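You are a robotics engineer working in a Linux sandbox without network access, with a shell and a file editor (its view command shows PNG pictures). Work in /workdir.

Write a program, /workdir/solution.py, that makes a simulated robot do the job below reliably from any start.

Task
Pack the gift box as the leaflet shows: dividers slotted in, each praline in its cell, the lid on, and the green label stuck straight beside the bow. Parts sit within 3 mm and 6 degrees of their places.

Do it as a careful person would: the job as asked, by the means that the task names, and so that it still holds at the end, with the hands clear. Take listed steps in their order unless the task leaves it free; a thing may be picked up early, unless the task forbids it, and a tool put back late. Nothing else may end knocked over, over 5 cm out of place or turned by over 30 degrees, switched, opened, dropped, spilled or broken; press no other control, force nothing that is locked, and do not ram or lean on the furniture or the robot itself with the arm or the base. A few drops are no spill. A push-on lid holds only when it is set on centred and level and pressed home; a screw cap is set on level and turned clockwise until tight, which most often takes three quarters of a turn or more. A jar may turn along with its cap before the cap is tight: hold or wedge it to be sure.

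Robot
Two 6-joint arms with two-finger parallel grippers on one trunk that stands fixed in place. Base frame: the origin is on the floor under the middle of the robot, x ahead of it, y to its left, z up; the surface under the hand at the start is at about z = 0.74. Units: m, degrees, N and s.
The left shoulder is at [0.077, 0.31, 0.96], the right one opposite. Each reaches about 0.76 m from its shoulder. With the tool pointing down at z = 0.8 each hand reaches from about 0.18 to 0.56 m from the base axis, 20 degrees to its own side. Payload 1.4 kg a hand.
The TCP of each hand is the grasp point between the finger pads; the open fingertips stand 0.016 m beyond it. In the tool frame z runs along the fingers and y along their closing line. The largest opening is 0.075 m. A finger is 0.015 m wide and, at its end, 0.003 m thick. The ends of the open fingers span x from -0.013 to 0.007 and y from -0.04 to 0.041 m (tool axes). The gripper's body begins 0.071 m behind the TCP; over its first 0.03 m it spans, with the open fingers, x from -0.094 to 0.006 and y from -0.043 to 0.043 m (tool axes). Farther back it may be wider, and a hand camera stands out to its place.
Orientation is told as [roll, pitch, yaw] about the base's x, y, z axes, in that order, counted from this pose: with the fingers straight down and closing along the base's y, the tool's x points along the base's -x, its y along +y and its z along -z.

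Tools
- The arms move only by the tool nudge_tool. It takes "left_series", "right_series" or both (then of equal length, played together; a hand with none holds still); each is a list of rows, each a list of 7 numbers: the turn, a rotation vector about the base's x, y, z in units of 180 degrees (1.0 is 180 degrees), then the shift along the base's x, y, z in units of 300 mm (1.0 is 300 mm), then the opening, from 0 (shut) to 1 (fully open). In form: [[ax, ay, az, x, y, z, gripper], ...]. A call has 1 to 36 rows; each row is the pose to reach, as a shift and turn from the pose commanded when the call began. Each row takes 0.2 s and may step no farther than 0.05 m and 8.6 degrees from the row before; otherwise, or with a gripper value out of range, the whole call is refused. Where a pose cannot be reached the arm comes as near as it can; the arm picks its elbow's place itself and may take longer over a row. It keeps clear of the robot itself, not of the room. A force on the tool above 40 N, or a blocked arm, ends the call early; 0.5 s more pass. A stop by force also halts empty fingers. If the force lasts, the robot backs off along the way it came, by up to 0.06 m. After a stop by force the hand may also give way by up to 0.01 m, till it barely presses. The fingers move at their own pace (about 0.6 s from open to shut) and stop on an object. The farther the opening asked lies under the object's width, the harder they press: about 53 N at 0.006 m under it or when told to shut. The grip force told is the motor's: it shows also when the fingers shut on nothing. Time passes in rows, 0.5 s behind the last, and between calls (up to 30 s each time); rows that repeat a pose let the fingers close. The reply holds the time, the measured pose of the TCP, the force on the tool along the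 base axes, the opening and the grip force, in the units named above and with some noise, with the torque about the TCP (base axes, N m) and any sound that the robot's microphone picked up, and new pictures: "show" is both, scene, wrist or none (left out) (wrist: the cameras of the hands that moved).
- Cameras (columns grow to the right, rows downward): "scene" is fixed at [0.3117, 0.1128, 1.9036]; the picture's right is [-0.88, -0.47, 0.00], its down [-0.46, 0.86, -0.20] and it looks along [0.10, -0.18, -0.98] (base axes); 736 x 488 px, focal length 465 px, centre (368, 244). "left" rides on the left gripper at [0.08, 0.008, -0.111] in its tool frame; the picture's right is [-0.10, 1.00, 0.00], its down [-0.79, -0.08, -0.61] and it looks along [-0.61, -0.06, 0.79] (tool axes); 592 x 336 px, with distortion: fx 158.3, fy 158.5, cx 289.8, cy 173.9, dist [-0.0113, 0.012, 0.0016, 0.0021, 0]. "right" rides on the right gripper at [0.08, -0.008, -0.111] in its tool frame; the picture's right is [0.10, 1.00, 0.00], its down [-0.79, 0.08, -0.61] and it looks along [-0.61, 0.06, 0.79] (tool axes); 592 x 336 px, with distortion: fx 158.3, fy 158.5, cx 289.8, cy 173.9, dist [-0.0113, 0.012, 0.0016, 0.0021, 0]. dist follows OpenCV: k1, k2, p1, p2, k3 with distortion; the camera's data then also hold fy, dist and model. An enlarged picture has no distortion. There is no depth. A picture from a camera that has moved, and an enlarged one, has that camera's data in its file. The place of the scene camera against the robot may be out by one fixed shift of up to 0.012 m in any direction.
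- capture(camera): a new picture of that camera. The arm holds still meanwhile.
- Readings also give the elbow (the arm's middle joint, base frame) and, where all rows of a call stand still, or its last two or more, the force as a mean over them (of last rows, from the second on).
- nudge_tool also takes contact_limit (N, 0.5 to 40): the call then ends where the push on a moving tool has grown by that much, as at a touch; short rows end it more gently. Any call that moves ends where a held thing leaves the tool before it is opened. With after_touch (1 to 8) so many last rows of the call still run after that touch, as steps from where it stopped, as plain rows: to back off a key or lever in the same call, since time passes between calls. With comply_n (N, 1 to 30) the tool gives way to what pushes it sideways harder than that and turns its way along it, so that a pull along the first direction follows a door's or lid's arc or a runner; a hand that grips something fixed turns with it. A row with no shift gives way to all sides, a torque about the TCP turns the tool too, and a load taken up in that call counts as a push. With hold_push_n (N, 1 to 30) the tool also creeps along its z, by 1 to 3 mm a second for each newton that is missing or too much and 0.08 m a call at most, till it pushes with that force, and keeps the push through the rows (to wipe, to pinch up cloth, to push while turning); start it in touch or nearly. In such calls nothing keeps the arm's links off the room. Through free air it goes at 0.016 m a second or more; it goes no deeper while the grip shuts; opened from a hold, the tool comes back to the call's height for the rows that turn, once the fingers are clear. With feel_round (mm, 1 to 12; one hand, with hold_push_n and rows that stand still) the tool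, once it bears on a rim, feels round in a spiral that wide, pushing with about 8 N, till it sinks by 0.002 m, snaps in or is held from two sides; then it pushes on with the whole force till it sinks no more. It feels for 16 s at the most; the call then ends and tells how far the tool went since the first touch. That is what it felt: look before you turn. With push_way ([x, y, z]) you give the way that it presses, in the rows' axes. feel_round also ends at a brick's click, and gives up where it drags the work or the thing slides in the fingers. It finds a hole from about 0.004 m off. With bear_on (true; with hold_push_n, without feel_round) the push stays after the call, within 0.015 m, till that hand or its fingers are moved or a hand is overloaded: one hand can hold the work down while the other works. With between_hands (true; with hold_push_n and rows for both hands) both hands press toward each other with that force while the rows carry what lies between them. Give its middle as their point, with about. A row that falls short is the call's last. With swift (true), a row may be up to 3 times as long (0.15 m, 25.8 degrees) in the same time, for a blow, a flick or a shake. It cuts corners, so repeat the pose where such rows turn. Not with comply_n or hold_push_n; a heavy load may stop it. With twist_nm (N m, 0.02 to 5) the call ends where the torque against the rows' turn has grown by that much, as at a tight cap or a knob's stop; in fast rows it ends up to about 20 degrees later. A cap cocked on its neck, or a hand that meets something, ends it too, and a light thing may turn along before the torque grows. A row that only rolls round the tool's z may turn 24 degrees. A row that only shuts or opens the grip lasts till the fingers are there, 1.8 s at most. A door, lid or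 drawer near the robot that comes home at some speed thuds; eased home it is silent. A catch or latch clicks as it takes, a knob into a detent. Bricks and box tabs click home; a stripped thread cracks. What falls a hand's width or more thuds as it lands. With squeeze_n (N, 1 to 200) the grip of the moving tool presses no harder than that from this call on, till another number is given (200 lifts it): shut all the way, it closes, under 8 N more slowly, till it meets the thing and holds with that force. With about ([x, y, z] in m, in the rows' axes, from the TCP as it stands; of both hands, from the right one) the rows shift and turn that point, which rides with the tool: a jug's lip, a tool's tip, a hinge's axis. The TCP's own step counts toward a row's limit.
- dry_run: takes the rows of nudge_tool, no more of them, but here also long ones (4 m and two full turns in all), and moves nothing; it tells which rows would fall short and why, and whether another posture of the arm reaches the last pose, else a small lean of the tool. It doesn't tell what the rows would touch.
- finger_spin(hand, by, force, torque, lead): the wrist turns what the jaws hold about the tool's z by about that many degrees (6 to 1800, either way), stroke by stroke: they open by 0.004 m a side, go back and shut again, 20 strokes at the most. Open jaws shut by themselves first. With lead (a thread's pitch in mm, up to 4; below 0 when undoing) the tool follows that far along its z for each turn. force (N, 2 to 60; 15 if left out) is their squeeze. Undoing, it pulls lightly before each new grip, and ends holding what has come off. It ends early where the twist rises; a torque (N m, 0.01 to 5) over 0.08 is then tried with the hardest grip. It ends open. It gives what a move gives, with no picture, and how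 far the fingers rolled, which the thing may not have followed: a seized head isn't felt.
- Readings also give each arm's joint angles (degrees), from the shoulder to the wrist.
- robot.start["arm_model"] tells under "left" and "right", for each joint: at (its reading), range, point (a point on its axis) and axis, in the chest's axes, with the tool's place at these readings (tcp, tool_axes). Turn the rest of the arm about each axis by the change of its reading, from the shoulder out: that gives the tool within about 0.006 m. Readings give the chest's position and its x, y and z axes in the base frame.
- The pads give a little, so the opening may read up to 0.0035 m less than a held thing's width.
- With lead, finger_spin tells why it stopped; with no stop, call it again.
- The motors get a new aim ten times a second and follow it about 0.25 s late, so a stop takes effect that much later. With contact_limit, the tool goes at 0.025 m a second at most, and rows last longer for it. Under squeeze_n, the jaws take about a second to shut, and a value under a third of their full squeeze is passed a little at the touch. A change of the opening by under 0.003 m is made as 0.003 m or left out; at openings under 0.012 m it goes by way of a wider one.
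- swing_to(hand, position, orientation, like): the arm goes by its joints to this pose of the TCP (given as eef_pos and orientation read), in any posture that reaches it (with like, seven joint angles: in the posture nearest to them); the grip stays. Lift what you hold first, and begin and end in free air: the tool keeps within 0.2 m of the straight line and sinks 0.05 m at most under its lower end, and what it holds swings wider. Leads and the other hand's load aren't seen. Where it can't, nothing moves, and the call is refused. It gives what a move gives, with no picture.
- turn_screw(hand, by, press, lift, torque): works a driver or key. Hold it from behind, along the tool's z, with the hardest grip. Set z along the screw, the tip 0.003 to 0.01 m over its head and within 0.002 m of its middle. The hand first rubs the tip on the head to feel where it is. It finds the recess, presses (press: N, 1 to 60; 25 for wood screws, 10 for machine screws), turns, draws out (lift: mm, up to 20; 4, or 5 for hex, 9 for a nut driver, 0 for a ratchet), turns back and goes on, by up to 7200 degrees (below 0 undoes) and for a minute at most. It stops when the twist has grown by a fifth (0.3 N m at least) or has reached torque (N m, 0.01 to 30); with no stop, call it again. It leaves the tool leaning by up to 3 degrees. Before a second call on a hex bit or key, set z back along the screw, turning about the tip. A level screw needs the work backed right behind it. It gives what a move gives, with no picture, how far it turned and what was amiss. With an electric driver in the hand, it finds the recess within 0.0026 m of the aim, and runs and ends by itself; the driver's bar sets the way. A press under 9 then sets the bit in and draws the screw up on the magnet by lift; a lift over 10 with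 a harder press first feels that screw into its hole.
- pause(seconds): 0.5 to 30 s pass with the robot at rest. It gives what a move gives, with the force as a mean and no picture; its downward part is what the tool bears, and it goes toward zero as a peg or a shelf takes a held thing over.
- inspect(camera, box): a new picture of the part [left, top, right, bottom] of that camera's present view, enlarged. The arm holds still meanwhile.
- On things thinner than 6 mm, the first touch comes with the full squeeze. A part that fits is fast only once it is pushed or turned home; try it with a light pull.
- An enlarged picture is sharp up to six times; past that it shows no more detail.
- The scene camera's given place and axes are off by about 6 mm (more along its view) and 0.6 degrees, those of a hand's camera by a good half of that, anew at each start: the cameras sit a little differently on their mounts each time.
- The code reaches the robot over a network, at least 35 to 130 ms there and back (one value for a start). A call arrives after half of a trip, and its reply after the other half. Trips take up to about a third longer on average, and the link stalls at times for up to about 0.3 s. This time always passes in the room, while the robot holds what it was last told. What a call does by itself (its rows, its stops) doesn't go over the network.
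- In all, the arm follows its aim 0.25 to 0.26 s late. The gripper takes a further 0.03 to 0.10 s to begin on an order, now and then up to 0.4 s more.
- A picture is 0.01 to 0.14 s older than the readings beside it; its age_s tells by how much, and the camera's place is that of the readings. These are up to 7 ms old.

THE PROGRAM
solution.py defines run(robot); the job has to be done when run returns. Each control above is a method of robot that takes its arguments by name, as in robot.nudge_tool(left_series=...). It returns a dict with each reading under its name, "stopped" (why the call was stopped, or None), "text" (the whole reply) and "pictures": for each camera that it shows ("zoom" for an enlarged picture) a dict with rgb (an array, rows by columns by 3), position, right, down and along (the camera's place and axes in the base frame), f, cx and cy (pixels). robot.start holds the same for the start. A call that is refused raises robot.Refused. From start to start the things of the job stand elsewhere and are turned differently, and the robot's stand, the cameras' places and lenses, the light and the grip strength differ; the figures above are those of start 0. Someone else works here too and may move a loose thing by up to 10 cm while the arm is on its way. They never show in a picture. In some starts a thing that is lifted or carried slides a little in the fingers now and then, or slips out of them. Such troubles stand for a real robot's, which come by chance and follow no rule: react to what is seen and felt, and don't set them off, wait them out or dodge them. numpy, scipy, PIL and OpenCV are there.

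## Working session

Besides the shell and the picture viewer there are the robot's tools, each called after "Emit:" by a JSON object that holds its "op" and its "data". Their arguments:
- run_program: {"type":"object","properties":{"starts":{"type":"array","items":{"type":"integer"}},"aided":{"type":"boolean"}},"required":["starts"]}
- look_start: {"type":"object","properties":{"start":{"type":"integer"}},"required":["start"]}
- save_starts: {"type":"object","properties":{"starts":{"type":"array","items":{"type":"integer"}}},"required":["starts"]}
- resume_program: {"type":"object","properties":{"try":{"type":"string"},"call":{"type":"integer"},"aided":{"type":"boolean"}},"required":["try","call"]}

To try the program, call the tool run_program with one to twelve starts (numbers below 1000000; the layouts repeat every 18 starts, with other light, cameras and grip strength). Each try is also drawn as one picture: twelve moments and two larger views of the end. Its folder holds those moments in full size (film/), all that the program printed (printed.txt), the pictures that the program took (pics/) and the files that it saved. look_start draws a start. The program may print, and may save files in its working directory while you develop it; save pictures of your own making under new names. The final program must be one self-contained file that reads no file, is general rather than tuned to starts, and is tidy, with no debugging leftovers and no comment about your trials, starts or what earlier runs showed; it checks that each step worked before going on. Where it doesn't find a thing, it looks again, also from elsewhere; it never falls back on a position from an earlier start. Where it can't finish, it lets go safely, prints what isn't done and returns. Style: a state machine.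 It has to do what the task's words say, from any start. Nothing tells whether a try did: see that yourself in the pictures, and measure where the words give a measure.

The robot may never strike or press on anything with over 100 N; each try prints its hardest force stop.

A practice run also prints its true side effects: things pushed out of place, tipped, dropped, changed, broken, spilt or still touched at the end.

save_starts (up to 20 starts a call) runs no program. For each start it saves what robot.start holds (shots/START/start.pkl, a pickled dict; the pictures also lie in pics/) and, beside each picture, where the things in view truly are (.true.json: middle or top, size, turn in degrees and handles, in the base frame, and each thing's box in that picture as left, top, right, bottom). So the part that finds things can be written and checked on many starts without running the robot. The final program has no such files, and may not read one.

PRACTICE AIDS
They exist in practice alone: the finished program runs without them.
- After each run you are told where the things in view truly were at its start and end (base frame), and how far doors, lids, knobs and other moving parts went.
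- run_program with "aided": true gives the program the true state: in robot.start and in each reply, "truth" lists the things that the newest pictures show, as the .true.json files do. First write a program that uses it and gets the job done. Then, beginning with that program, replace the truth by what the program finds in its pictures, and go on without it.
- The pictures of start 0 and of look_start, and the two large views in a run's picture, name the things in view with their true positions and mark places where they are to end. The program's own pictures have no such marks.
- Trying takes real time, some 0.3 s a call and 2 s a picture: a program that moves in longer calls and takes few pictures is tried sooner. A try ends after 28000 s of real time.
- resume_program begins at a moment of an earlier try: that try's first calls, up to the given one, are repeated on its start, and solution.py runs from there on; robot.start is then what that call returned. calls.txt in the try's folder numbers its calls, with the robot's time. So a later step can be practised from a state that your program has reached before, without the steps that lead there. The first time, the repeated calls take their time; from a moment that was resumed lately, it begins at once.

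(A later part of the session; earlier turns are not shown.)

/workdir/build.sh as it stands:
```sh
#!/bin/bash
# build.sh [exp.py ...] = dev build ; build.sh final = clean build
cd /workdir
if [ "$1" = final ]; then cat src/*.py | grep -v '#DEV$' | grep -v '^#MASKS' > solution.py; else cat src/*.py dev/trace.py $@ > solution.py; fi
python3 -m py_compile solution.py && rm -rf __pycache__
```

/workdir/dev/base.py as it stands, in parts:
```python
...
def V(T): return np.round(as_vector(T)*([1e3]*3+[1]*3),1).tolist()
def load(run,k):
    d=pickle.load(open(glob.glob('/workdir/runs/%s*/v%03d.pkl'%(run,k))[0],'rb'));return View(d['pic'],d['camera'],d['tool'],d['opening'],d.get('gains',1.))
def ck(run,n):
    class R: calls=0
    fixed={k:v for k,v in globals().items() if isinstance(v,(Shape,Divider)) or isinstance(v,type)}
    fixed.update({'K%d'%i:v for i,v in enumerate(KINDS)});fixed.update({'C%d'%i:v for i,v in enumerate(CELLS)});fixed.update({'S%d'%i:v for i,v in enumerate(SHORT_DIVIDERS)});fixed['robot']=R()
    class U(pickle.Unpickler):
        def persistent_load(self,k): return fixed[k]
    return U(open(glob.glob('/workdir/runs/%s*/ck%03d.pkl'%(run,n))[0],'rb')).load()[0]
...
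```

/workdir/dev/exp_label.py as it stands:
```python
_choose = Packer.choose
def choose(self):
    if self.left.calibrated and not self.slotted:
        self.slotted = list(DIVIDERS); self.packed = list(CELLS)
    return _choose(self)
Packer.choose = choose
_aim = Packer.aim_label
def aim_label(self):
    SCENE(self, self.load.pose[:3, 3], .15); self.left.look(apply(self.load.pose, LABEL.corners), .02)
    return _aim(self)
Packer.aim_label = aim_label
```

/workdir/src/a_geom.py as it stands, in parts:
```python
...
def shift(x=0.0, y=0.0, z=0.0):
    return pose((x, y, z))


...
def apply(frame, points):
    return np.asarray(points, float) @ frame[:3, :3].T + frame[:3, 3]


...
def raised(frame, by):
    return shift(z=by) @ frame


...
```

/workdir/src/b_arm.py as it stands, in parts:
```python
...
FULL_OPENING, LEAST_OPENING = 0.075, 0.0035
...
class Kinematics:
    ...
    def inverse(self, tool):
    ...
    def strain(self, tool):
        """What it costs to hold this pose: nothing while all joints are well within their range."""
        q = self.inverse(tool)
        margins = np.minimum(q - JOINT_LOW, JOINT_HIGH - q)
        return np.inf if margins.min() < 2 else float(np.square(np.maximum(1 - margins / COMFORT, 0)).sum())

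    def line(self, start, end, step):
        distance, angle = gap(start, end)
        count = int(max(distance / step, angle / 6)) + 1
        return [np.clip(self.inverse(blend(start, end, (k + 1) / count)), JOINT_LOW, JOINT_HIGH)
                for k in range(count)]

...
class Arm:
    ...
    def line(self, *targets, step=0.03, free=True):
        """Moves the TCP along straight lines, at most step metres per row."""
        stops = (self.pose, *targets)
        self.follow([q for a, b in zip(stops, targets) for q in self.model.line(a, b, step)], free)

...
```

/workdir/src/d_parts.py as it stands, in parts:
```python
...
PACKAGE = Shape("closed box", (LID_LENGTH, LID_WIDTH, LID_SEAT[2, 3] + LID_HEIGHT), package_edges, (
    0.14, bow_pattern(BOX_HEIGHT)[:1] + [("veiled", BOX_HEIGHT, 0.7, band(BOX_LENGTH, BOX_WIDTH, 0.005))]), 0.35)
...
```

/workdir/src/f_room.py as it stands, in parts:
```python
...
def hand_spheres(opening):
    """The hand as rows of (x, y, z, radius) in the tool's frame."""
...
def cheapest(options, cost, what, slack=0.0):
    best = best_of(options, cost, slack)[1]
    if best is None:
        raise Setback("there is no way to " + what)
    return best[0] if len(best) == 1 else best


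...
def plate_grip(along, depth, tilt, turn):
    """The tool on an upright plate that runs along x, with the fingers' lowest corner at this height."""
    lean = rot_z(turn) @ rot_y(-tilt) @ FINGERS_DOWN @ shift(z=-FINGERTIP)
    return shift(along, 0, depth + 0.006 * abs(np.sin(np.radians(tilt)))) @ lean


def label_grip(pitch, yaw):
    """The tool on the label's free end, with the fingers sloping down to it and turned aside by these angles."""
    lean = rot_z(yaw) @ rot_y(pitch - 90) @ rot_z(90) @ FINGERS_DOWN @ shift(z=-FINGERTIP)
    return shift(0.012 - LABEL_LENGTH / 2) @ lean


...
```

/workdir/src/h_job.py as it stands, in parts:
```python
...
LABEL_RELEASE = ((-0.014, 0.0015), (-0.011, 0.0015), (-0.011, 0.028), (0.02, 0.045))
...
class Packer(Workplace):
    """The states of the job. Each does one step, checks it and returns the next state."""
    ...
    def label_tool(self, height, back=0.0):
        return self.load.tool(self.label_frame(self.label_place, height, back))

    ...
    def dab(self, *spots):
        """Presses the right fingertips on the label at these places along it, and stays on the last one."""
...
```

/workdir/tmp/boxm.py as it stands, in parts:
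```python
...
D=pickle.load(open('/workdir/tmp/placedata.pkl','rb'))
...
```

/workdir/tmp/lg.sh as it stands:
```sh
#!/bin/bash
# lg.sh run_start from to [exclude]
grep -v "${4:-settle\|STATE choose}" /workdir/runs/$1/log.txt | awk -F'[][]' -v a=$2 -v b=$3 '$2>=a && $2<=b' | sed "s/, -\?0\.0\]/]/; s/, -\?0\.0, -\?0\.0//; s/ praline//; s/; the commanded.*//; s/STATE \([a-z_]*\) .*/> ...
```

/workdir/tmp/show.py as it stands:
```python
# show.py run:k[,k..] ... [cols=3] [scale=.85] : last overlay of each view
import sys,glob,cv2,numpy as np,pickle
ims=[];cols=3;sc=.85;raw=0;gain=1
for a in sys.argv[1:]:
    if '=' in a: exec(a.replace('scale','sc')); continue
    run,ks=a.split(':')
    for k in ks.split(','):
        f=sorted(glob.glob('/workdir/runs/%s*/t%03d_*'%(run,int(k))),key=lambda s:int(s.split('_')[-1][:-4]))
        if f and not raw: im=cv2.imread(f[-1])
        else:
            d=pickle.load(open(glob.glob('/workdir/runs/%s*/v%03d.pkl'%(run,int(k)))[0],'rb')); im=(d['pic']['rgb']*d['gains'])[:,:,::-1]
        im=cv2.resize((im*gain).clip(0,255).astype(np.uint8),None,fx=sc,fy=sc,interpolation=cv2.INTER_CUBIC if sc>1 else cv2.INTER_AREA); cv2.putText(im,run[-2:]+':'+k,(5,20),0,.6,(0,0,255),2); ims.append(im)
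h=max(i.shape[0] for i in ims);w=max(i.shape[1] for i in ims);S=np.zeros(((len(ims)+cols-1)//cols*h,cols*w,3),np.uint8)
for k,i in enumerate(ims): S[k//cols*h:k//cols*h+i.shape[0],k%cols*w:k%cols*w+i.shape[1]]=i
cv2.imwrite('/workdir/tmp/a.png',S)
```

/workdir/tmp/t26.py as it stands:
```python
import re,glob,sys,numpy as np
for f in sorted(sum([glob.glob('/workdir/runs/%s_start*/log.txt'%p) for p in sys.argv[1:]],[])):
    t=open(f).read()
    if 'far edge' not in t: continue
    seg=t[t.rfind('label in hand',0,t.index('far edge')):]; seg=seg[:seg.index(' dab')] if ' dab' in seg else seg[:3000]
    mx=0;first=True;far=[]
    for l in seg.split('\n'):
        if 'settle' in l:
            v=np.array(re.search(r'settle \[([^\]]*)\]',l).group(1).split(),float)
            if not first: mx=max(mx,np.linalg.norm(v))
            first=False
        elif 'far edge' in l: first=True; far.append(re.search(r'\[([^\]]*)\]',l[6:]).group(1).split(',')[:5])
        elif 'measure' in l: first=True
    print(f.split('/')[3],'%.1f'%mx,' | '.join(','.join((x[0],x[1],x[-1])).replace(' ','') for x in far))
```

```bash
cd /workdir; python tmp/t26.py 043; for s in 139 144; do echo == $s; W=150 tmp/lg.sh 043_start$s 55 135 "settle\|ease" | head -48; done; echo == 345; grep -n "SETB" runs/043_start345/log.txt | head -5; W=150 tmp/lg.sh 043_start345 62 95 "settle\|ease" | head -20
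```

```text
043_start139 1.0 -0.9,0.9,22.9 | 1.6,-0.5,18.4 | 1.5,0.6,12.1 | 1.3,-0.7,13.0 | 1.4,-0.7,13.4
043_start144 1.0 -1.1,0.6,22.9 | 0.9,-0.2,22.0 | 0.7,0.4,17.2
043_start345 0.7 -0.5,1.3,17.5 | 0.5,-0.4,17.0 | 1.2,-1.8,15.0 | 1.3,0.1,8.2
043_start363 1.0 -1.2,-0.4,24.7 | 2.0,-1.0,21.9 | 1.6,-0.7,18.3 | 1.0,-0.4,17.2
043_start381 0.0 -1.2,-0.3,23.5 | 0.6,-0.0,19.6 | 2.2,-0.4,15.1 | 1.0,-0.3,15.2
043_start399 1.1 -0.5,0.7,21.8 | 1.4,0.1,19.5 | 0.9,-0.1,14.3
== 139
[56] recognise box 0.93 0.86 [336.1, -146.9, 740.6, 1.4, 1.7, 167.7]
[56] calibrated left [ 0.23  1.27  0.77 -1.42  1.81  1.65] [341.9, -144.4, 740.0, 169.9] 2.7
[56] >choose
[56] >survey_far
[58] recognise label 0.84 0.94 [504.8, 522.0, 819.1, 1.4, 1.6]
[66] [('p', [538.6, 255.4]), ('p', [546.1, 192.0]), ('g', [596.8, 238.8]), ('r', [541.8, 300.7]), ('s', [492.2, 308.6]), ('g', [702.5, 124.1]), ('w', 
[66] >choose
[66] >take_lid
[69] recognise lid 0.93 0.98 [650.0, -36.0, 738.1, -0.8, -0.1, -85.7]
[69] lid grip [-0.0, -8.5, 32.6, -100.8, 100.8, 41.8]
[71] measure lid 0.87 [648.0, -31.1, 739.0, -0.4, -0.0, -85.5]
[71] recognise lid 0.67 0.38 [637.1, -30.4, 739.0, 0.6, -1.6, -82.4]
[77] pinch 0.0608
[78] >set_lid
[80] measure box 0.92 [343.4, -144.9, 739.9, 0.2, -0.1, 169.5]
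[81] lid in hand 0.86 [1.2, -0.6, 0.3, -0.2, -0.1, -0.1]
[87] lid rel [-4.0, -1.4, -1.5, 0.9, 0.3] [-2.8, -2.5, 7.4]
[89] opened 0.0608 0.0748
[90] >check_lid
[91] measure closed box 0.64 [339.0, -145.8, 739.8, -0.5, -0.1, 168.8]
[91] ribbon 1.00 [-1.4, 0.7, 0.4, -0.2, -0.0, 0.3]
[91] >choose
[91] >take_label
[94] recognise label 0.88 0.97 [500.3, 525.4, 818.9, 0.5, 1.2, -0.1]
[96] measure label 0.93 [502.5, 525.5, 815.7, 0.8, 1.9, 0.2]
[98] label 0.68 [-2.4, -2.1, 0.5, 0.4, 1.0, -0.3] 14 0
[103] pinched 0.0002 [-1.9, -0.8, 0.8]
[104] >aim_label
[110] measure closed box 0.62 [339.9, -147.0, 740.7, 0.2, 0.4, 169.5]
[110] ribbon 0.81 [0.3, -0.2, 0.0]
[111] label in hand 0.90 [4.2, -2.3, -3.0, 1.2, 1.2, 0.4]
[111] off [3.8, -5.9, 23.5, 2.0, 26.6, -0.7]
[117] measure closed box 0.62 [340.0, -147.1, 740.5, 0.1, 0.3, 169.4]
[117] ribbon 0.79 [0.2, -0.2, 0.0]
[118] label in hand 0.91 [0.0, 1.0, 0.2, 0.0, -0.1, 0.1]
[118] off [0.1, 1.0, 9.2, -0.1, 25.0, 0.1]
[122] measure closed box 0.58 [339.9, -147.4, 740.9, 0.3, 0.5, 169.5]
[122] ribbon 0.88 [0.4, -0.2, 0.0]
[123] label in hand 0.91 [-0.3, 0.8, -0.1, 0.0, 0.2]
[123] off [-0.4, 1.0, 3.7, 0.1, 25.2, 0.1]
[123] >lay_label
[127] measure closed box 0.60 [340.0, -147.4, 740.7, 0.3, 0.4, 169.5]
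[127] ribbon 0.81 [0.3, -0.2, 0.0]
[127] far edge 1.00 [-0.9, 0.9, 0.2, -0.1, 22.9, 0.5] [-1.19  0.05]
[131] measure closed box 0.60 [340.2, -147.3, 740.6, 0.2, 0.3, 169.4]
[131] ribbon 0.88 [0.2, -0.2, 0.0]
[131] far edge 1.00 [1.6, -0.5, -0.4, -0.0, 18.4, 0.7] [-1.12 -0.37]
[134] measure closed box 0.60 [340.1, -147.4, 740.7, 0.2, 0.3, 169.5]
== 144
[56] recognise label 0.89 0.98 [536.7, 378.9, 817.2, 0.3, -0.0, 0.2]
[64] [('p', [569.0, 81.8]), ('g', [642.3, 98.2]), ('p', [513.2, -67.5]), ('r', [578.9, 206.3]), ('g', [652.3, 16.8]), ('r', [585.6, 155.9]), ('w', [62
[64] >choose
[64] >take_lid
[67] recognise lid 0.90 0.98 [633.8, -196.8, 736.0, -1.0, 0.4, -90.4]
[67] lid grip [-0.0, -5.4, 34.0, -112.2, 112.2, 26.9]
[69] measure lid 0.94 [632.2, -194.0, 735.5, -0.5, -0.0, -90.3]
[73] pinch 0.0609
[74] >set_lid
[76] measure box 0.54 [369.6, -159.3, 740.4, -0.2, -0.1, 150.2]
[76] recognise box 0.86 0.54 [369.6, -159.3, 740.3, -0.2, -0.1, 150.2]
[77] lid in hand 0.81 [0.3, -0.4, 0.4, -0.1, -0.0, 0.3]
[84] lid rel [-5.6, -4.8, -1.9, -0.3, 0.4, 0.2] [-2.0, -1.9, 9.1]
[86] opened 0.0609 0.0748
[87] >check_lid
[88] measure closed box 0.71 [363.3, -160.2, 740.3, -0.5, -0.1, 149.9]
[88] ribbon 0.99 [-0.9, 1.6, 1.3, 0.1, -0.2, 0.2]
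[88] >choose
[88] >take_label
[91] recognise label 0.86 0.98 [536.2, 379.7, 817.0, 0.1, -0.0, 0.2]
[93] measure label 0.94 [537.6, 379.0, 814.7, 0.2, 0.9, 0.4]
[95] label 0.83 [-4.5, -0.9, 1.5, -0.5, 0.6, -0.1] 20 -5
[100] pinched 0.0003 [-0.4, 0.6, -0.1]
[101] >aim_label
[107] measure closed box 0.65 [365.5, -162.1, 740.7, -0.4, -0.0, 150.0]
[107] ribbon 0.98 [0.1, 0.8, 0.0]
[108] label in hand 0.91 [5.6, 3.3, 1.4, 1.1, 1.0, 0.2]
[108] off [5.5, -1.9, 25.2, 0.9, 26.4, -0.4]
[115] measure closed box 0.69 [365.4, -162.1, 740.7, -0.5, -0.0, 150.0]
[115] ribbon 0.98 [0.1, 0.8, 0.0]
[116] label in hand 0.91 [-0.5, 0.5, 0.3, 0.1, -0.2, 0.1]
[116] off [-0.3, -0.4, 11.2, -0.0, 24.9, -0.2]
[120] measure closed box 0.67 [365.4, -162.1, 740.7, -0.5, -0.1, 150.0]
[120] ribbon 0.98 [0.1, 0.8, 0.0]
[121] label in hand 0.91 [-0.2, 0.5, -0.1, 0.2, 0.2, -0.1]
[121] off [-0.2, 0.4, 4.2, 0.2, 25.1]
[121] >lay_label
[126] measure closed box 0.68 [365.3, -162.0, 740.7, -0.5, -0.0, 150.0]
[126] ribbon 0.98 [0.1, 0.8, 0.0]
[126] far edge 1.00 [-1.1, 0.6, 0.3, 0.2, 22.9, 0.2] [-1.14 -0.06]
[131] measure closed box 0.66 [365.3, -162.0, 740.7, -0.5, -0.1, 150.0]
[131] ribbon 0.98 [0.1, 0.8, 0.0]
[131] far edge 1.00 [0.9, -0.2, -0.1, 0.1, 22.0, -0.2] [-1.5  -0.16]
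[133] measure closed box 0.66 [365.4, -162.0, 740.7, -0.5, -0.0, 150.0]
[133] ribbon 0.98 [0.1, 0.8, 0.0]
[133] far edge 1.00 [0.7, 0.4, -0.1, 0.1, 17.2, 0.1] [-0.94  0.12]
[133] >leave_label
== 345
58:[81] SETBACK stopped in row 8 (right hand): the held thing left the tool; the commanded pose is now the measured one
67:[91] SETBACK the dark dome praline is not in its cell
73:[98] SETBACK the white nut praline is not in its cell
79:[105] SETBACK the square milk praline is not in its cell
85:[112] SETBACK the pink fluted praline is not in its cell
[66] [('p', [551.0, 39.4]), ('g', [634.2, 81.9]), ('p', [541.8, 99.6]), ('g', [618.2, 24.0]), ('r', [543.4, 211.1]), ('s', [485.3, 216.7]), ('r', [541
[66] >choose
[66] >take_lid
[69] recognise lid 0.90 0.98 [603.2, -161.6, 737.3, -0.7, 0.6, -87.0]
[69] lid grip [-0.0, -4.9, 34.1, -114.0, 114.0, 24.2]
[71] measure lid 0.95 [604.3, -160.7, 737.7, -0.4, 0.4, -86.8]
[79] pinch 0.0609
[80] >set_lid
[81] STOPPED stopped in row 8 (right hand): the held thing left the tool
[81] TEXT stopped in row 8 (right hand): the held thing left the tool
[81] SETBACK stopped in row 8 (right hand): the held thing left the tool
[81] >recover
[86] >choose
[86] >look_again
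[88] recognise lid 0.90 0.86 [541.9, -154.4, 737.1, -5.8, 4.5, -72.7]
[88] >choose
[88] >check_praline
[90] measure box 0.85 [366.2, -164.1, 739.8, -0.4, 0.4, 149.6]
[91] look at dark dome 0.00 t0 [0.1, 0.4, -0.1, -0.2, -0.4]
[91] SETBACK the dark dome is not in its cell
```

View /workdir/runs/043_start144/film.png

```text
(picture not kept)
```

```bash
cd /workdir; W=170 tmp/lg.sh 043_start144 133 165 "ribbon" | head -48; sed -n 128,156p runs/043_start144/calls.txt | tr '\n' ';'; echo; W=150 tmp/lg.sh 043_start139 20 56 "settle\|ease" | head -30; sed -n 174,214p src/h_job.py
```

```text
[133] measure closed box 0.66 [365.4, -162.0, 740.7, -0.5, -0.0, 150.0]
[133] far edge 1.00 [0.7, 0.4, -0.1, 0.1, 17.2, 0.1] [-0.94  0.12]
[133] >leave_label
[134]   settle [2.54 1.35 0.97] [ 0.57 -0.64  0.05]
[135]   settle [0.93 0.13 0.29] [-0.01 -0.23 -0.1 ]
[137] dab [22.3, 0.4, -3.9, -0.0, 0.2, -0.1] [-3.0, -3.2, 9.3]
[139] STOPPED stopped in row 12 (right hand): the force on the tool passed its limit at 40 N (the readings are from after the stop)
[139] TEXT stops so far: 1, the hardest at 40 N
[139] TEXT stopped in row 12 (right hand): the force on the tool passed its limit at 40 N (the readings are from after the stop)
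[139] SETBACK stopped in row 12 (right hand): the force on the tool passed its limit at 40 N (the readings are from after the stop)
[139] >recover
[140] TEXT stops so far: 1, the hardest at 40 N
[141] TEXT stops so far: 1, the hardest at 40 N
[142] TEXT stops so far: 1, the hardest at 40 N
[143] TEXT stops so far: 1, the hardest at 40 N
[144] TEXT stops so far: 1, the hardest at 40 N
[145] TEXT stops so far: 1, the hardest at 40 N
[145] >choose
[145] >press_label
[146] TEXT stops so far: 1, the hardest at 40 N
[146]   settle [ 1.75  0.03 -2.57] [ 0.08 -0.36 -0.25]
[147] TEXT stops so far: 1, the hardest at 40 N
[147]   settle [-1.43 -0.78 -1.81] [-0.22  0.12  0.18]
[148] TEXT stops so far: 1, the hardest at 40 N
[149] TEXT stops so far: 1, the hardest at 40 N
[149] dab [1.2, 1.9, 4.4, 0.1, 1.5, -0.3] [-4.1, -1.7, 10.5]
[150] TEXT stops so far: 1, the hardest at 40 N
[150]   settle [ 0.65  1.51 -1.4 ] [ 0.3  -0.25  0.13]
[151] TEXT stops so far: 1, the hardest at 40 N
[151]   settle [-1.96 -1.09 -2.23] [-0.37  0.42 -0.04]
[152] TEXT stops so far: 1, the hardest at 40 N
[153] TEXT stops so far: 1, the hardest at 40 N
[153] dab [-13.5, 1.1, 2.9, 0.2, 1.2, 0.1] [-3.2, -2.6, 9.1]
[154] TEXT stops so far: 1, the hardest at 40 N
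[154]   settle [-0.39  1.6  -2.12] [0.46 0.2  0.14]
[155] TEXT stops so far: 1, the hardest at 40 N
[155]   settle [-0.57  1.32 -0.73] [0.42 0.12 0.19]
[156] TEXT stops so far: 1, the hardest at 40 N
[157] TEXT stops so far: 1, the hardest at 40 N
[157] dab [-23.5, 2.4, 1.0, 0.3, 0.1, -0.3] [-2.3, -2.2, 8.1]
[158] TEXT stops so far: 1, the hardest at 40 N
[159] TEXT stops so far: 1, the hardest at 40 N
[159] >check_label
[160] TEXT stops so far: 1, the hardest at 40 N
[161] measure closed box 0.02 [366.2, -164.5, 742.2, -0.8, 0.2, 150.0]
[161] recognise closed box 0.78 0.71 [384.1, -157.0, 740.3, -0.4, -0.0, 152.1]
[161] SETBACK the lid does not sit right
[161] >recover
128 323.3 s nudge_tool;129 324.7 s nudge_tool;130 326.1 s nudge_tool;131 326.1 s inspect;132 327.8 s nudge_tool;133 327.9 s inspect;134 331.7 s nudge_tool;135 333.1 s nudge_tool;136 335.1 s nudge_tool;137 336.9 s nudge_tool;138 339.0 s nudge_tool;139 341.9 s nudge_tool;140 343.4 s nudge_tool;141 346.0 s nudge_tool;142 346.8 s swing_to;143 348.2 s nudge_tool;144 350.9 s nudge_tool;145 351.8 s swing_to;146 355.0 s nudge_tool;147 356.6 s nudge_tool;148 358.0 s nudge_tool;149 360.0 s nudge_tool;150 362.0 s nudge_tool;151 363.4 s nudge_tool;152 364.8 s nudge_tool;153 366.9 s nudge_tool;154 368.9 s nudge_tool;155 370.3 s nudge_tool;156 371.7 s nudge_tool;
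[21] recognise rack 0.73 1.00 [555.6, -325.9, 734.8, -0.7, 1.2, -3.7]
[27] recognise lid 0.92 0.97 [648.0, -32.1, 737.4, -0.9, 0.1, -85.3]
[27] >choose
[27] >take_box
[29] measure box 0.74 [432.4, 0.3, 740.3, 0.3, 0.2, -26.1]
[34] pinch 0.002
[34] >set_box
[36] measure box 0.79 [335.6, -146.1, 748.4, 0.1, 0.5, -9.9]
[38] opened 0.002 0.016
[40] measure box 0.82 [339.9, -144.7, 739.4, 0.7, -0.1, 170.0]
[40] >choose
[40] >calibrate_left
[46] mount 1.00 [-3.1, 1.5, 6.2, 0.1]
[48] recognise box 0.88 0.71 [339.3, -147.0, 739.8, 0.8, 1.8, 168.1]
[50] recognise box 0.92 0.69 [336.8, -149.7, 737.3, -1.0, 1.8, 168.7]
[52] recognise box 0.74 0.61 [339.4, -145.5, 742.5, 1.6, 2.7, 168.0]
[54] recognise box 0.96 0.64 [340.9, -150.3, 737.9, -0.2, 1.9, 168.0]
[56] recognise box 0.93 0.86 [336.1, -146.9, 740.6, 1.4, 1.7, 167.7]
[56] calibrated left [ 0.23  1.27  0.77 -1.42  1.81  1.65] [341.9, -144.4, 740.0, 169.9] 2.7
[56] >choose
[56] >survey_far
        return self.choose

    def box_astray(self):
        """Whether the open box is still to be brought to its working place, or has left it."""
        if self.box_place is None or BOX not in self.known:
            return not self.closed
        distance, angle = gap(self.known[BOX], self.box_place)
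        return distance > 0.035 or angle > 12

    def take_box(self):
        """Takes the box by a wall to carry it to a free place that suits both arms."""
        arm, box, solids = self.right, self.known[BOX], self.solids(BOX)
        x, y, yaw = WORK_POSE
        places = [(norm([dx / 0.04, dy / 0.05, turn / 20]) ** 2, pose((x + dx, y + dy, TABLE), UP * (yaw + turn)))
                  for dx, dy, turn in product(np.arange(-0.015, 0.05, 0.015), np.arange(-0.06, 0.1, 0.015), range(-10, 31, 10))]
        obstacles = self.solids(BOX, *self.packed)[1:]
        place = cheapest(places, lambda frame: 3 * crowding(clearance(frame, footprint(BOX), obstacles), 0.05)
                         + self.cell_cost(frame @ CELLS[5].pose @ round_grip(-90, 15, CELL_GRIP)), "find room for the box")
        spots, depth = ((0,), 0.007) if self.slotted else ((-PITCH / 2, PITCH / 2), 0.012)
        grips = [(tilt / 60, shift(y=side * (BOX_WIDTH - WALL) / 2) @ plate_grip(along, BOX_HEIGHT - depth, tilt, turn), place @ rot_z(flip))
                 for side, along, tilt, turn, flip in product((-1, 1), spots, range(0, 41, 10), (0, 180), (0,) if self.slotted else (0, 180))]
        grip, goal = cheapest(grips, lambda grip, goal: sum(self.cost(arm, frame @ grip, WALL_OPENING, solids, 0.004)
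                                                            for frame in (box, goal)), "take the box")
        self.approach(arm, BOX, grip, WALL_OPENING)
        pinch(arm, WALL, "box")
        self.load, self.box_place = Load(arm, BOX, inv(grip), goal), place
        return self.set_box

    def set_box(self):
        arm, load = self.right, self.load
        self.travel(arm, load.tool(raised(load.goal, 0.012)), 0.79)
        self.known[BOX] = load.pose
        self.measure(arm, BOX)
        arm.line(load.goal @ inv(self.known[BOX]) @ arm.pose, step=0.004, free=False)
        self.known[BOX] = self.box_place
        self.let_go(arm, WALL_OPENING)
        self.unchecked += self.packed
        self.measure(arm, BOX)
        return self.choose

    # ------------------------------------------------------------------------ dividers
```

```bash
cd /workdir; ls runs/043_start144/ck1[2-4]*; cat > tmp/t28.py <<'E'
exec(open('/workdir/dev/base.py').read())
job=ck('043_start144',133); job=job[0] if isinstance(job,tuple) else job
L,R=job.left,job.right
place=job.known[PACKAGE]@job.label_place
grip=cheapest([(0, plate_grip(0, 0, 25, turn)) for turn in (0, 180)], lambda grip: R.model.strain(place @ grip), "press the label") @ shift(-0.006, 0, -0.001)
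tr=raised(place@shift(.023)@grip,-.004); print('right tool in label frame',(inv(place)@tr).round(3))
print('held',V(job.load.held), 'label in grip', V(inv(label_grip(0,-5)@job.load.held)))
sr=hand_spheres(.022)
for way in ((-.009,.0008),)+LABEL_RELEASE:
    tl=job.label_tool(*way); sl=hand_spheres(.012)
    a,b=apply(tl,sl[:,:3]),apply(tr,sr[:,:3]); D=norm(a[:,None]-b[None],axis=2)-sl[:,3][:,None]-sr[:,3][None]
    i,j=np.unravel_index(D.argmin(),D.shape); loc=apply(inv(place),a)
    over=(abs(loc[:,0])<.044)&(loc[:,1]>-.047)
    print(way,'%.1f'%(D.min()*1e3),sl[i].round(3),sr[j].round(3),'tip',(apply(inv(place)@tl,(0,0,.016))*1e3).round(1),'lowest over lid %.1f'%(1e3*(loc[over,2]-sl[over,3]).min() if over.any() else 99),L.model.inverse(tl).round())
E
python tmp/t28.py; grep -n "def \|^class" dev/trace.py; sed -n 1,60p dev/trace.py
```

```text
runs/043_start144/ck121.pkl
runs/043_start144/ck133.pkl
runs/043_start144/ck139.pkl
runs/043_start144/ck145.pkl
right tool in label frame [[ 0.91 -0.   -0.42  0.03]
 [-0.   -1.   -0.   -0.  ]
 [-0.42 -0.   -0.91  0.02]
 [ 0.    0.    0.    1.  ]]
held [-6.9, -1.9, 39.0, 66.9, -71.7, 74.7] label in grip [-5.5, -4.9, -1.9, -1.4, -1.0, -0.2]
(-0.009, 0.0008) 23.8 [ 0.01 -0.01  0.02  0.  ] [-0.02  0.01  0.    0.  ] tip [-20.2  -4.8  11.6] lowest over lid 3.1 [37. 72. 60. 45. 24.  6.]
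(-0.014, 0.0015) 26.0 [ 0.01 -0.01  0.02  0.  ] [-0.02  0.01  0.    0.  ] tip [-20.9  -4.8   6.6] lowest over lid -1.9 [37. 73. 60. 44. 24.  6.]
(-0.011, 0.0015) 25.0 [ 0.01 -0.01  0.02  0.  ] [-0.02  0.01  0.    0.  ] tip [-20.9  -4.8   9.6] lowest over lid 1.1 [37. 72. 60. 45. 24.  6.]
(-0.011, 0.028) 50.1 [ 0.01 -0.01  0.02  0.  ] [-0.03  0.01 -0.01  0.  ] tip [-47.4  -4.8   9.6] lowest over lid 17.5 [34. 74. 56. 54. 24. -1.]
(0.02, 0.045) 54.1 [ 0.01 -0.01  0.02  0.  ] [-0.05  0.01 -0.03  0.  ] tip [-64.4  -4.8  40.6] lowest over lid 99.0 [32. 72. 55. 63. 24. -6.]
7:def NOTE_VIEW(view, picture, gains):
10:def TRACE(view, points, found, misses, seen):
14:def V(T): return np.round(as_vector(T) * ([1e3] * 3 + [1] * 3), 1).tolist()
15:def LOG(*a):
17:class WATCH:
18:    def __init__(self, robot): self.inner, self.calls, self.start, self.Refused = robot, 0, robot.start, robot.Refused; DEV['robot'] = self
19:    def __getattr__(self, name):
20:        def call(**k):
28:def FIXED():
33:def CHECKPOINT(robot, job, state):
36:        def persistent_id(self, o): return ids.get(id(o))
41:def RESUME(robot, job, state):
45:        def persistent_load(self, k): return fixed[k]
51:def SHOT(arm, points, border=.01): return arm.look(points, border)
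52:def SCENE(job, P, size):
58:def FINAL(self):
60:def TRUE(self, cell):


# ---- dev only
import pickle, time, os, io
np.set_printoptions(precision=2, suppress=True, linewidth=200)
VIEWS = []; COUNT = [0]; DEV = {}
def NOTE_VIEW(view, picture, gains):
    view.index = DEV['robot'].calls
    pickle.dump(dict(pic={k: v for k, v in picture.items()}, camera=view.camera, tool=view.tool, opening=view.opening, gains=gains), open('v%03d.pkl' % view.index, 'wb'))
def TRACE(view, points, found, misses, seen):
    im = view.rgb[:, :, ::-1].clip(0,255).astype(np.uint8).copy()
    for q, m in zip(found, misses): im[int(round(q[1])), int(round(q[0]))] = (0, 255, 0) if abs(m) < .9 else (255, 0, 255)
    COUNT[0] += 1; cv2.imwrite('t%03d_%03d.jpg' % (view.index, COUNT[0]), im, [1, 93])
def V(T): return np.round(as_vector(T) * ([1e3] * 3 + [1] * 3), 1).tolist()
def LOG(*a):
    with open('log.txt', 'a') as f: print('[%d]' % DEV['robot'].calls, *a, file=f)
class WATCH:
    def __init__(self, robot): self.inner, self.calls, self.start, self.Refused = robot, 0, robot.start, robot.Refused; DEV['robot'] = self
    def __getattr__(self, name):
        def call(**k):
            self.calls += 1; r = getattr(self.inner, name)(**k)
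            if r.get('stopped'): LOG('STOPPED', r['stopped'])
            if r.get('truth'): DEV['truth'] = r['truth']; pickle.dump(r['truth'], open('truth%03d.pkl' % self.calls, 'wb'))
            for line in r['text'].splitlines():
                if not line.startswith(('time_s', 'left_', 'right_', 'chest', 'left joints allow', 'right joints allow', 'taken')) and name != 'inspect': LOG('TEXT', line[:200])
            return r
        return call
def FIXED():
    d = {k: v for k, v in globals().items() if isinstance(v, (Shape, Divider))}
    d.update({'K%d' % i: v for i, v in enumerate(KINDS)}); d.update({'C%d' % i: v for i, v in enumerate(CELLS)}); d.update({'S%d' % i: v for i, v in enumerate(SHORT_DIVIDERS)})
    d.update({k: v for k, v in globals().items() if isinstance(v, type) and v.__module__ == Shape.__module__}); d['robot'] = DEV['robot']
    return d
def CHECKPOINT(robot, job, state):
    ids = {id(v): k for k, v in FIXED().items()}
    class P(pickle.Pickler):
        def persistent_id(self, o): return ids.get(id(o))
    name = getattr(state, 'func', state).__name__
    DEV['state'] = name; DEV.setdefault('visits', Counter())[name] += 1
    LOG('STATE', name, job.left.readings.get('time_s'), round(time.time() - DEV.setdefault('t0', time.time())))
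    with open('ck%03d.pkl' % robot.calls, 'wb') as f: P(f, 2).dump((job, name, robot.calls))
def RESUME(robot, job, state):
    if not os.path.exists('/workdir/dev/resume.txt') or robot.start.get('time_s') == 0: return job, state
    fixed = FIXED()
    class U(pickle.Unpickler):
        def persistent_load(self, k): return fixed[k]
    path, *name = open('/workdir/dev/resume.txt').read().split()
    old, was, robot.calls = U(open(path, 'rb')).load()
    old.left.readings.update({k: v for k, v in robot.start.items() if k.startswith(('left_', 'right_', 'time'))})
    for k, v in job.__dict__.items(): old.__dict__.setdefault(k, v)
    return old, getattr(old, name[0] if name else was)
def SHOT(arm, points, border=.01): return arm.look(points, border)
def SCENE(job, P, size):
    r = DEV['robot']
    if 'scene' not in DEV: DEV['scene'] = View(r.capture(camera='scene')['pictures']['scene'])
    v = DEV['scene']; u = v.project(P); w = max(30, .65 * size * v.focal / norm(P - v.camera[:3, 3])); u = np.clip(u, [w, w * .663], v.size - [w, w * .663])
    p = r.inspect(camera='scene', box=[int(x) for x in (u[0] - w, u[1] - w * .663, u[0] + w, u[1] + w * .663)])['pictures']['zoom']
    cv2.imwrite('s%03d.png' % r.calls, p['rgb'][:, :, ::-1])
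def FINAL(self):
    SCENE(self, self.known[PACKAGE][:3, 3], .25)
def TRUE(self, cell):
```

```bash
cd /workdir; cp solution.py tmp/solution_bak.py; cat > solution.py <<'E'
import numpy as np, cv2
def run(robot):
    def tell(r,k):
        print(k,[ (n, np.round(r[n],4).tolist()) for n in ('left_eef_pos','left_ft_force','right_eef_pos','right_ft_force','left_opening')], r.get('stopped'))
        p=robot.inspect(camera='right',box=[215,95,365,180])['pictures']['zoom']; cv2.imwrite('r%02d.png'%k,p['rgb'][:,:,::-1])
        p=robot.inspect(camera='left',box=[215,120,365,205])['pictures']['zoom']; cv2.imwrite('l%02d.png'%k,p['rgb'][:,:,::-1])
    tell(robot.start,0)
    g=.012/.075
    tell(robot.nudge_tool(left_series=[[0,0,0,0,0,.005/.3,g]]*2),1)
    d=np.array([.5,.866])
    for k in range(8):
        s=.005 if k else .008
        tell(robot.nudge_tool(left_series=[[0,0,0,*(d*s*t/.3),0,g] for t in (.5,1)]),2+k)
E
```

```text
(no output)
```

Emit:
{"op": "resume_program", "data": {"try": "043_start144", "call": 138}}

```text
start 144: the program ran to its end; ended at 350 s after 29 calls; force stops 0; side effects: gb label is still touched; picture: runs/044_start144/film.png
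truly, at the start (base frame, m): praline box middle [0.352, -0.109, 0.756], turned -53.0 degrees; long divider middle [0.544, -0.491, 0.752], turned -93.0 degrees; short divider middle [0.467, -0.386, 0.752], turned -3.0 degrees; short divider middle [0.464, -0.436, 0.752], turned -3.0 degrees; short divider middle [0.461, -0.486, 0.752], turned -3.0 degrees; short divider middle [0.458, -0.536, 0.752], turned -3.0 degrees; short divider middle [0.455, -0.586, 0.752], turned -3.0 degrees; dark dome praline middle [0.376, 0.103, 0.751], turned 37.0 degrees; dark dome praline middle [0.525, 0.045, 0.756], turned -93.0 degrees; white nut praline middle [0.628, 0.233, 0.754], turned 90.0 degrees; white nut praline middle [0.66, 0.162, 0.754], turned 39.0 degrees; square milk praline middle [0.435, 0.242, 0.75], turned 81.0 degrees; square milk praline middle [0.324, 0.145, 0.75], turned -130.0 degrees; pink fluted praline middle [0.582, 0.065, 0.756], turned 94.0 degrees; pink fluted praline middle [0.529, -0.089, 0.752], turned -64.0 degrees; green pistachio praline middle [0.642, 0.096, 0.755], turned -93.0 degrees
truly, at the end (base frame, m): praline box middle [0.365, -0.161, 0.756], turned -30.0 degrees; long divider middle [0.544, -0.491, 0.752], turned -93.0 degrees; short divider middle [0.467, -0.386, 0.752], turned -3.0 degrees; short divider middle [0.464, -0.436, 0.752], turned -3.0 degrees; short divider middle [0.461, -0.486, 0.752], turned -3.0 degrees; short divider middle [0.458, -0.536, 0.752], turned -3.0 degrees; short divider middle [0.455, -0.586, 0.752], turned -3.0 degrees; dark dome praline middle [0.376, 0.103, 0.751], turned 37.0 degrees; dark dome praline middle [0.525, 0.045, 0.756], turned -93.0 degrees; white nut praline middle [0.628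, 0.233, 0.754], turned 90.0 degrees; white nut praline middle [0.66, 0.162, 0.754], turned 39.0 degrees; square milk praline middle [0.435, 0.242, 0.75], turned 81.0 degrees; square milk praline middle [0.324, 0.145, 0.75], turned -130.0 degrees; pink fluted praline middle [0.582, 0.065, 0.756], turned 94.0 degrees; pink fluted praline middle [0.529, -0.089, 0.752], turned -64.0 degrees; green pistachio praline middle [0.642, 0.096, 0.755], turned -93.0 degrees
0 [('left_eef_pos', [0.3283, -0.0905, 0.7876]), ('left_ft_force', [0.5, 0.8, 0.5]), ('right_eef_pos', [0.2909, -0.1443, 0.7899]), ('right_ft_force', [-2.2, -2.5, 7.5]), ('left_opening', 0.0003)] None
1 [('left_eef_pos', [0.3277, -0.0914, 0.7895]), ('left_ft_force', [0.1, 0.5, -0.6]), ('right_eef_pos', [0.291, -0.1442, 0.7899]), ('right_ft_force', [-1.9, -2.5, 7.6]), ('left_opening', 0.0122)] None
2 [('left_eef_pos', [0.3266, -0.0863, 0.7901]), ('left_ft_force', [-1.3, 0.1, 0.6]), ('right_eef_pos', [0.2911, -0.1441, 0.7899]), ('right_ft_force', [-2.4, -1.5, 7.0]), ('left_opening', 0.0122)] None
3 [('left_eef_pos', [0.328, -0.0813, 0.7903]), ('left_ft_force', [-3.3, 0.5, 0.2]), ('right_eef_pos', [0.2913, -0.144, 0.79]), ('right_ft_force', [-2.3, -2.1, 5.6]), ('left_opening', 0.0122)] None
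4 [('left_eef_pos', [0.3316, -0.0773, 0.7924]), ('left_ft_force', [-2.7, 0.3, 0.0]), ('right_eef_pos', [0.2914, -0.1439, 0.79]), ('right_ft_force', [-2.3, -2.2, 5.9]), ('left_opening', 0.0122)] None
5 [('left_eef_pos', [0.3359, -0.0738, 0.7953]), ('left_ft_force', [-3.2, 0.7, 0.3]), ('right_eef_pos', [0.2913, -0.1439, 0.7901]), ('right_ft_force', [-2.1, -0.9, 5.8]), ('left_opening', 0.0122)] None
6 [('left_eef_pos', [0.3389, -0.0703, 0.7975]), ('left_ft_force', [-2.7, 1.5, 1.2]), ('right_eef_pos', [0.2914, -0.1438, 0.7901]), ('right_ft_force', [-2.0, -1.2, 6.0]), ('left_opening', 0.0122)] None
7 [('left_eef_pos', [0.3412, -0.0662, 0.7992]), ('left_ft_force', [-4.6, 1.4, 1.5]), ('right_eef_pos', [0.2915, -0.1437, 0.7901]), ('right_ft_force', [-1.7, -1.3, 6.9]), ('left_opening', 0.0122)] None
8 [('left_eef_pos', [0.3457, -0.0624, 0.8022]), ('left_ft_force', [-3.8, 1.2, 2.1]), ('right_eef_pos', [0.2916, -0.1436, 0.7901]), ('right_ft_force', [-2.3, -1.7, 5.6]), ('left_opening', 0.0122)] None
9 [('left_eef_pos', [0.3478, -0.058, 0.8018]), ('left_ft_force', [-3.4, 0.5, 1.4]), ('right_eef_pos', [0.2918, -0.1436, 0.7901]), ('right_ft_force', [-1.4, -1.1, 5.8]), ('left_opening', 0.0122)] None
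```

```bash
cd /workdir; cp tmp/solution_bak.py solution.py; cd runs/044_start144; python - <<'E'
import cv2,numpy as np
rows=[np.hstack([cv2.resize(cv2.imread('%s%02d.png'%(c,k)),None,fx=.62,fy=.62) for k in ks]) for c in 'rl' for ks in ((0,1,2,3,4),(5,6,7,8,9))]
cv2.imwrite('/workdir/tmp/a.png',(np.vstack(rows)*1.3).clip(0,255).astype(np.uint8))
E
```

```text
(no output)
```

View /workdir/tmp/a.png

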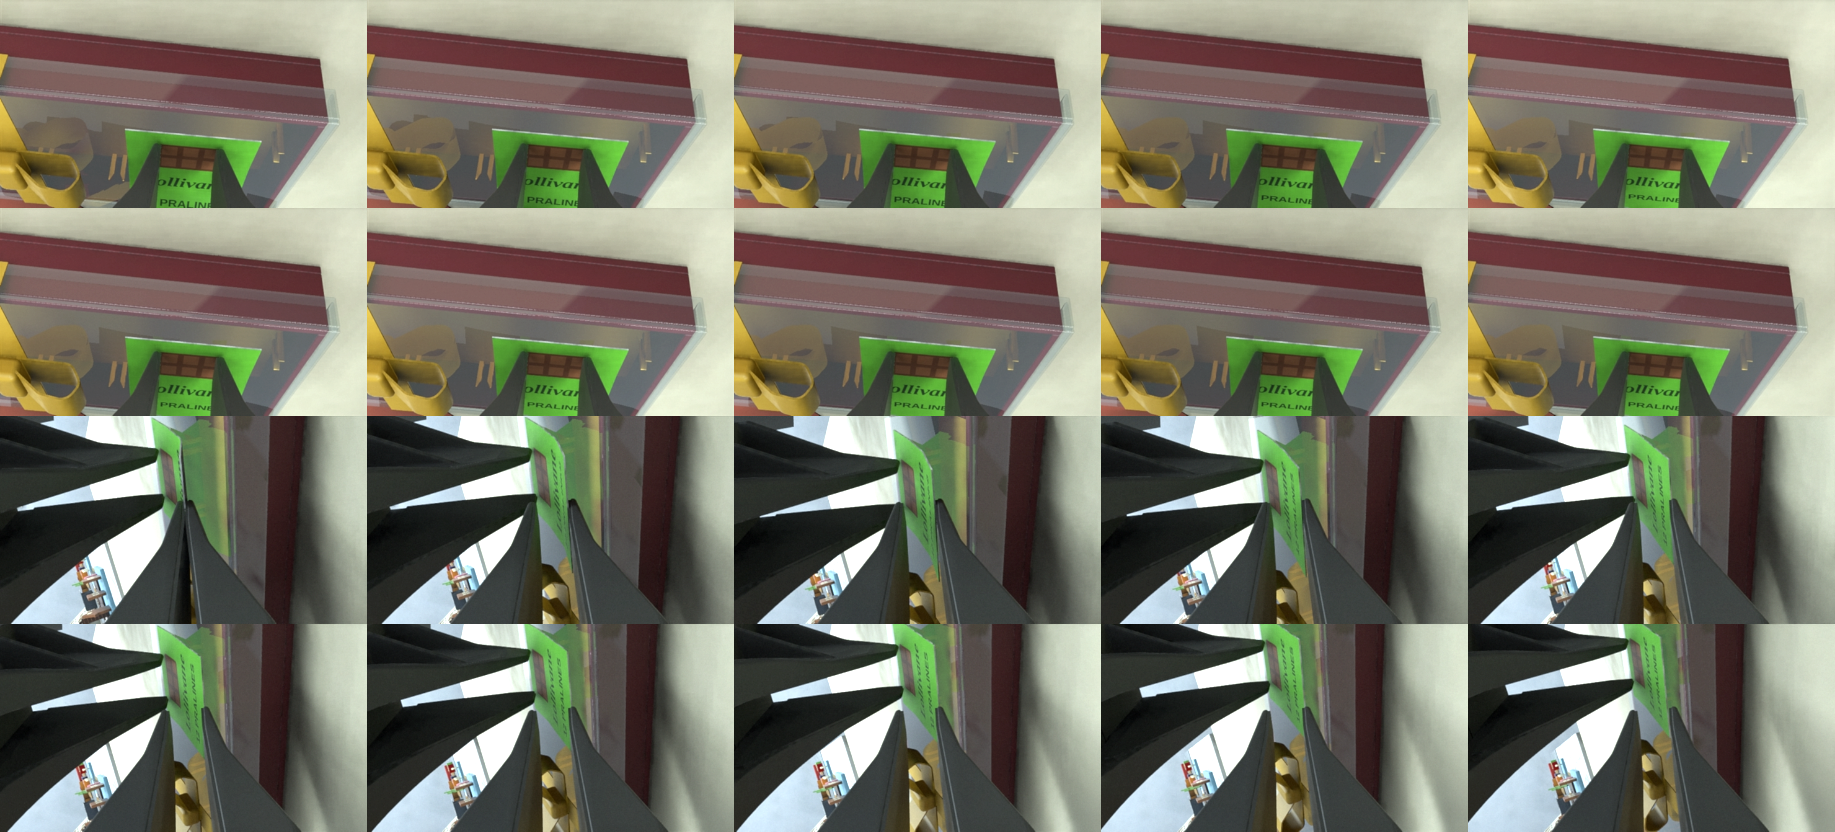

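```bash
cd /workdir; python tmp/show.py cols=2 scale=1.3 raw=1 gain=1.3 043_start144:133,161; cat runs/043_start144/calls.txt | sed -n 136,141p; ls runs/043_start144/film
```

```text
136 335.1 s nudge_tool
137 336.9 s nudge_tool
138 339.0 s nudge_tool
139 341.9 s nudge_tool
140 343.4 s nudge_tool
141 346.0 s nudge_tool
00_0s.png
01_35s.png
02_64s.png
03_104s.png
04_134s.png
05_185s.png
06_250s.png
07_305s.png
08_380s.png
09_476s.png
10_588s.png
11_687s.png
```

View /workdir/tmp/a.png

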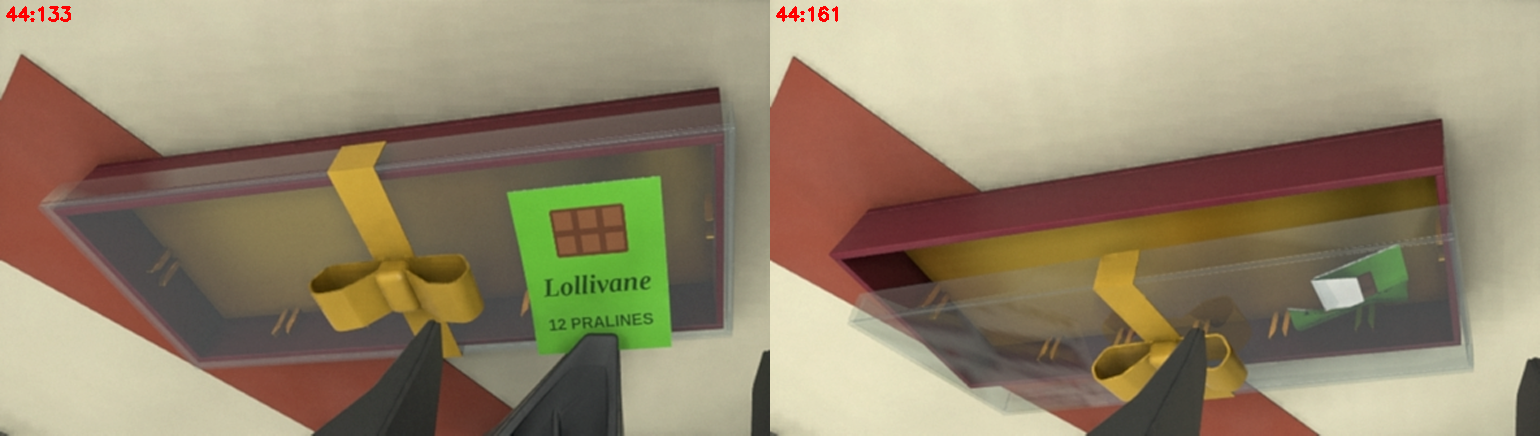

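```bash
cd /workdir; cat > solution.py <<'E'
import numpy as np, cv2
def run(robot):
    r=robot.start
    print([ (n, np.round(r[n],4).tolist()) for n in ('left_eef_pos','left_ft_force','right_eef_pos','right_ft_force','left_opening')], r.get('stopped'))
    p=robot.inspect(camera='right',box=[170,70,420,212])['pictures']['zoom']; a=p['rgb'][:,:,::-1]
    p=robot.inspect(camera='left',box=[170,80,420,222])['pictures']['zoom']; cv2.imwrite('both.png',np.hstack([a,p['rgb'][:,:,::-1]]))
E
```

```text
(no output)
```

Emit:
{"op": "resume_program", "data": {"try": "043_start144", "call": 139}}

```text
start 144: the program ran to its end; ended at 342 s after 2 calls; force stops 1, the hardest at 40 N; side effects: gb lid is still touched; picture: runs/045_start144/film.png
truly, at the start (base frame, m): praline box middle [0.352, -0.109, 0.756], turned -53.0 degrees; long divider middle [0.544, -0.491, 0.752], turned -93.0 degrees; short divider middle [0.467, -0.386, 0.752], turned -3.0 degrees; short divider middle [0.464, -0.436, 0.752], turned -3.0 degrees; short divider middle [0.461, -0.486, 0.752], turned -3.0 degrees; short divider middle [0.458, -0.536, 0.752], turned -3.0 degrees; short divider middle [0.455, -0.586, 0.752], turned -3.0 degrees; dark dome praline middle [0.376, 0.103, 0.751], turned 37.0 degrees; dark dome praline middle [0.525, 0.045, 0.756], turned -93.0 degrees; white nut praline middle [0.628, 0.233, 0.754], turned 90.0 degrees; white nut praline middle [0.66, 0.162, 0.754], turned 39.0 degrees; square milk praline middle [0.435, 0.242, 0.75], turned 81.0 degrees; square milk praline middle [0.324, 0.145, 0.75], turned -130.0 degrees; pink fluted praline middle [0.582, 0.065, 0.756], turned 94.0 degrees; pink fluted praline middle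 [0.529, -0.089, 0.752], turned -64.0 degrees; green pistachio praline middle [0.642, 0.096, 0.755], turned -93.0 degrees
truly, at the end (base frame, m): praline box middle [0.392, -0.159, 0.756], turned -27.0 degrees; long divider middle [0.544, -0.491, 0.752], turned -93.0 degrees; short divider middle [0.467, -0.386, 0.752], turned -3.0 degrees; short divider middle [0.464, -0.436, 0.752], turned -3.0 degrees; short divider middle [0.461, -0.486, 0.752], turned -3.0 degrees; short divider middle [0.458, -0.536, 0.752], turned -3.0 degrees; short divider middle [0.455, -0.586, 0.752], turned -3.0 degrees; dark dome praline middle [0.376, 0.103, 0.751], turned 37.0 degrees; white nut praline middle [0.628, 0.233, 0.754], turned 90.0 degrees; white nut praline middle [0.66, 0.162, 0.754], turned 39.0 degrees; square milk praline middle [0.435, 0.242, 0.75], turned 81.0 degrees; square milk praline middle [0.324, 0.145, 0.75], turned -130.0 degrees; pink fluted praline middle [0.582, 0.065, 0.756], turned 94.0 degrees; pink fluted praline middle [0.529, -0.089, 0.752], turned -64.0 degrees; green pistachio praline middle [0.642, 0.096, 0.755], turned -93.0 degrees; green pistachio praline middle [0.656, 0.004, 0.753], turned 174.0 degrees
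[('left_eef_pos', [0.3508, -0.0815, 0.7893]), ('left_ft_force', [0.2, -0.1, 0.1]), ('right_eef_pos', [0.2767, -0.1306, 0.7911]), ('right_ft_force', [0.6, 0.2, 0.3]), ('left_opening', 0.0122)] stopped in row 12 (right hand): the force on the tool passed its limit at 40 N (the readings are from after the stop); the commanded pose is now the measured one
```

View /workdir/runs/045_start144/both.png

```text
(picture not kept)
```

```bash
cd /workdir; cat > dev/exp_rel.py <<'E'
def leave_label(self):
    arm = self.left
    down, *away = [self.label_tool(*way) for way in LABEL_RELEASE]
    self.dab(0.023)
    arm.line(down, step=0.002, free=False)
    frame = self.known[PACKAGE] @ self.label_place
    def tell(k):
        r = arm.readings
        print(k, (apply(inv(frame) @ arm.pose, (0, 0, .016)) * 1e3).round(1), r['left_ft_force'], r['right_ft_force'], r['right_eef_pos'])
        if k % 2 == 0:
            p = arm.robot.inspect(camera='left', box=[240, 128, 345, 188])['pictures']['zoom']; cv2.imwrite('l%02d.png' % k, p['rgb'][:, :, ::-1])
    tell(0)
    arm.grip = 0.012 / FULL_OPENING
    send, got = arm.send, []
    arm.send = lambda commands, **o: got.extend(commands)
    arm.line(*away[:2], step=0.002, free=False)
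    arm.send = send
    for k, c in enumerate(got):
        try: arm.send([c])
        except Setback as e: print(e); tell(2 * k + 50); break
        tell(k + 1)
Packer.leave_label = leave_label
E
./build.sh dev/exp_label.py dev/exp_rel.py; echo /workdir/runs/043_start144/ck133.pkl > dev/resume.txt
```

```text
(no output)
```

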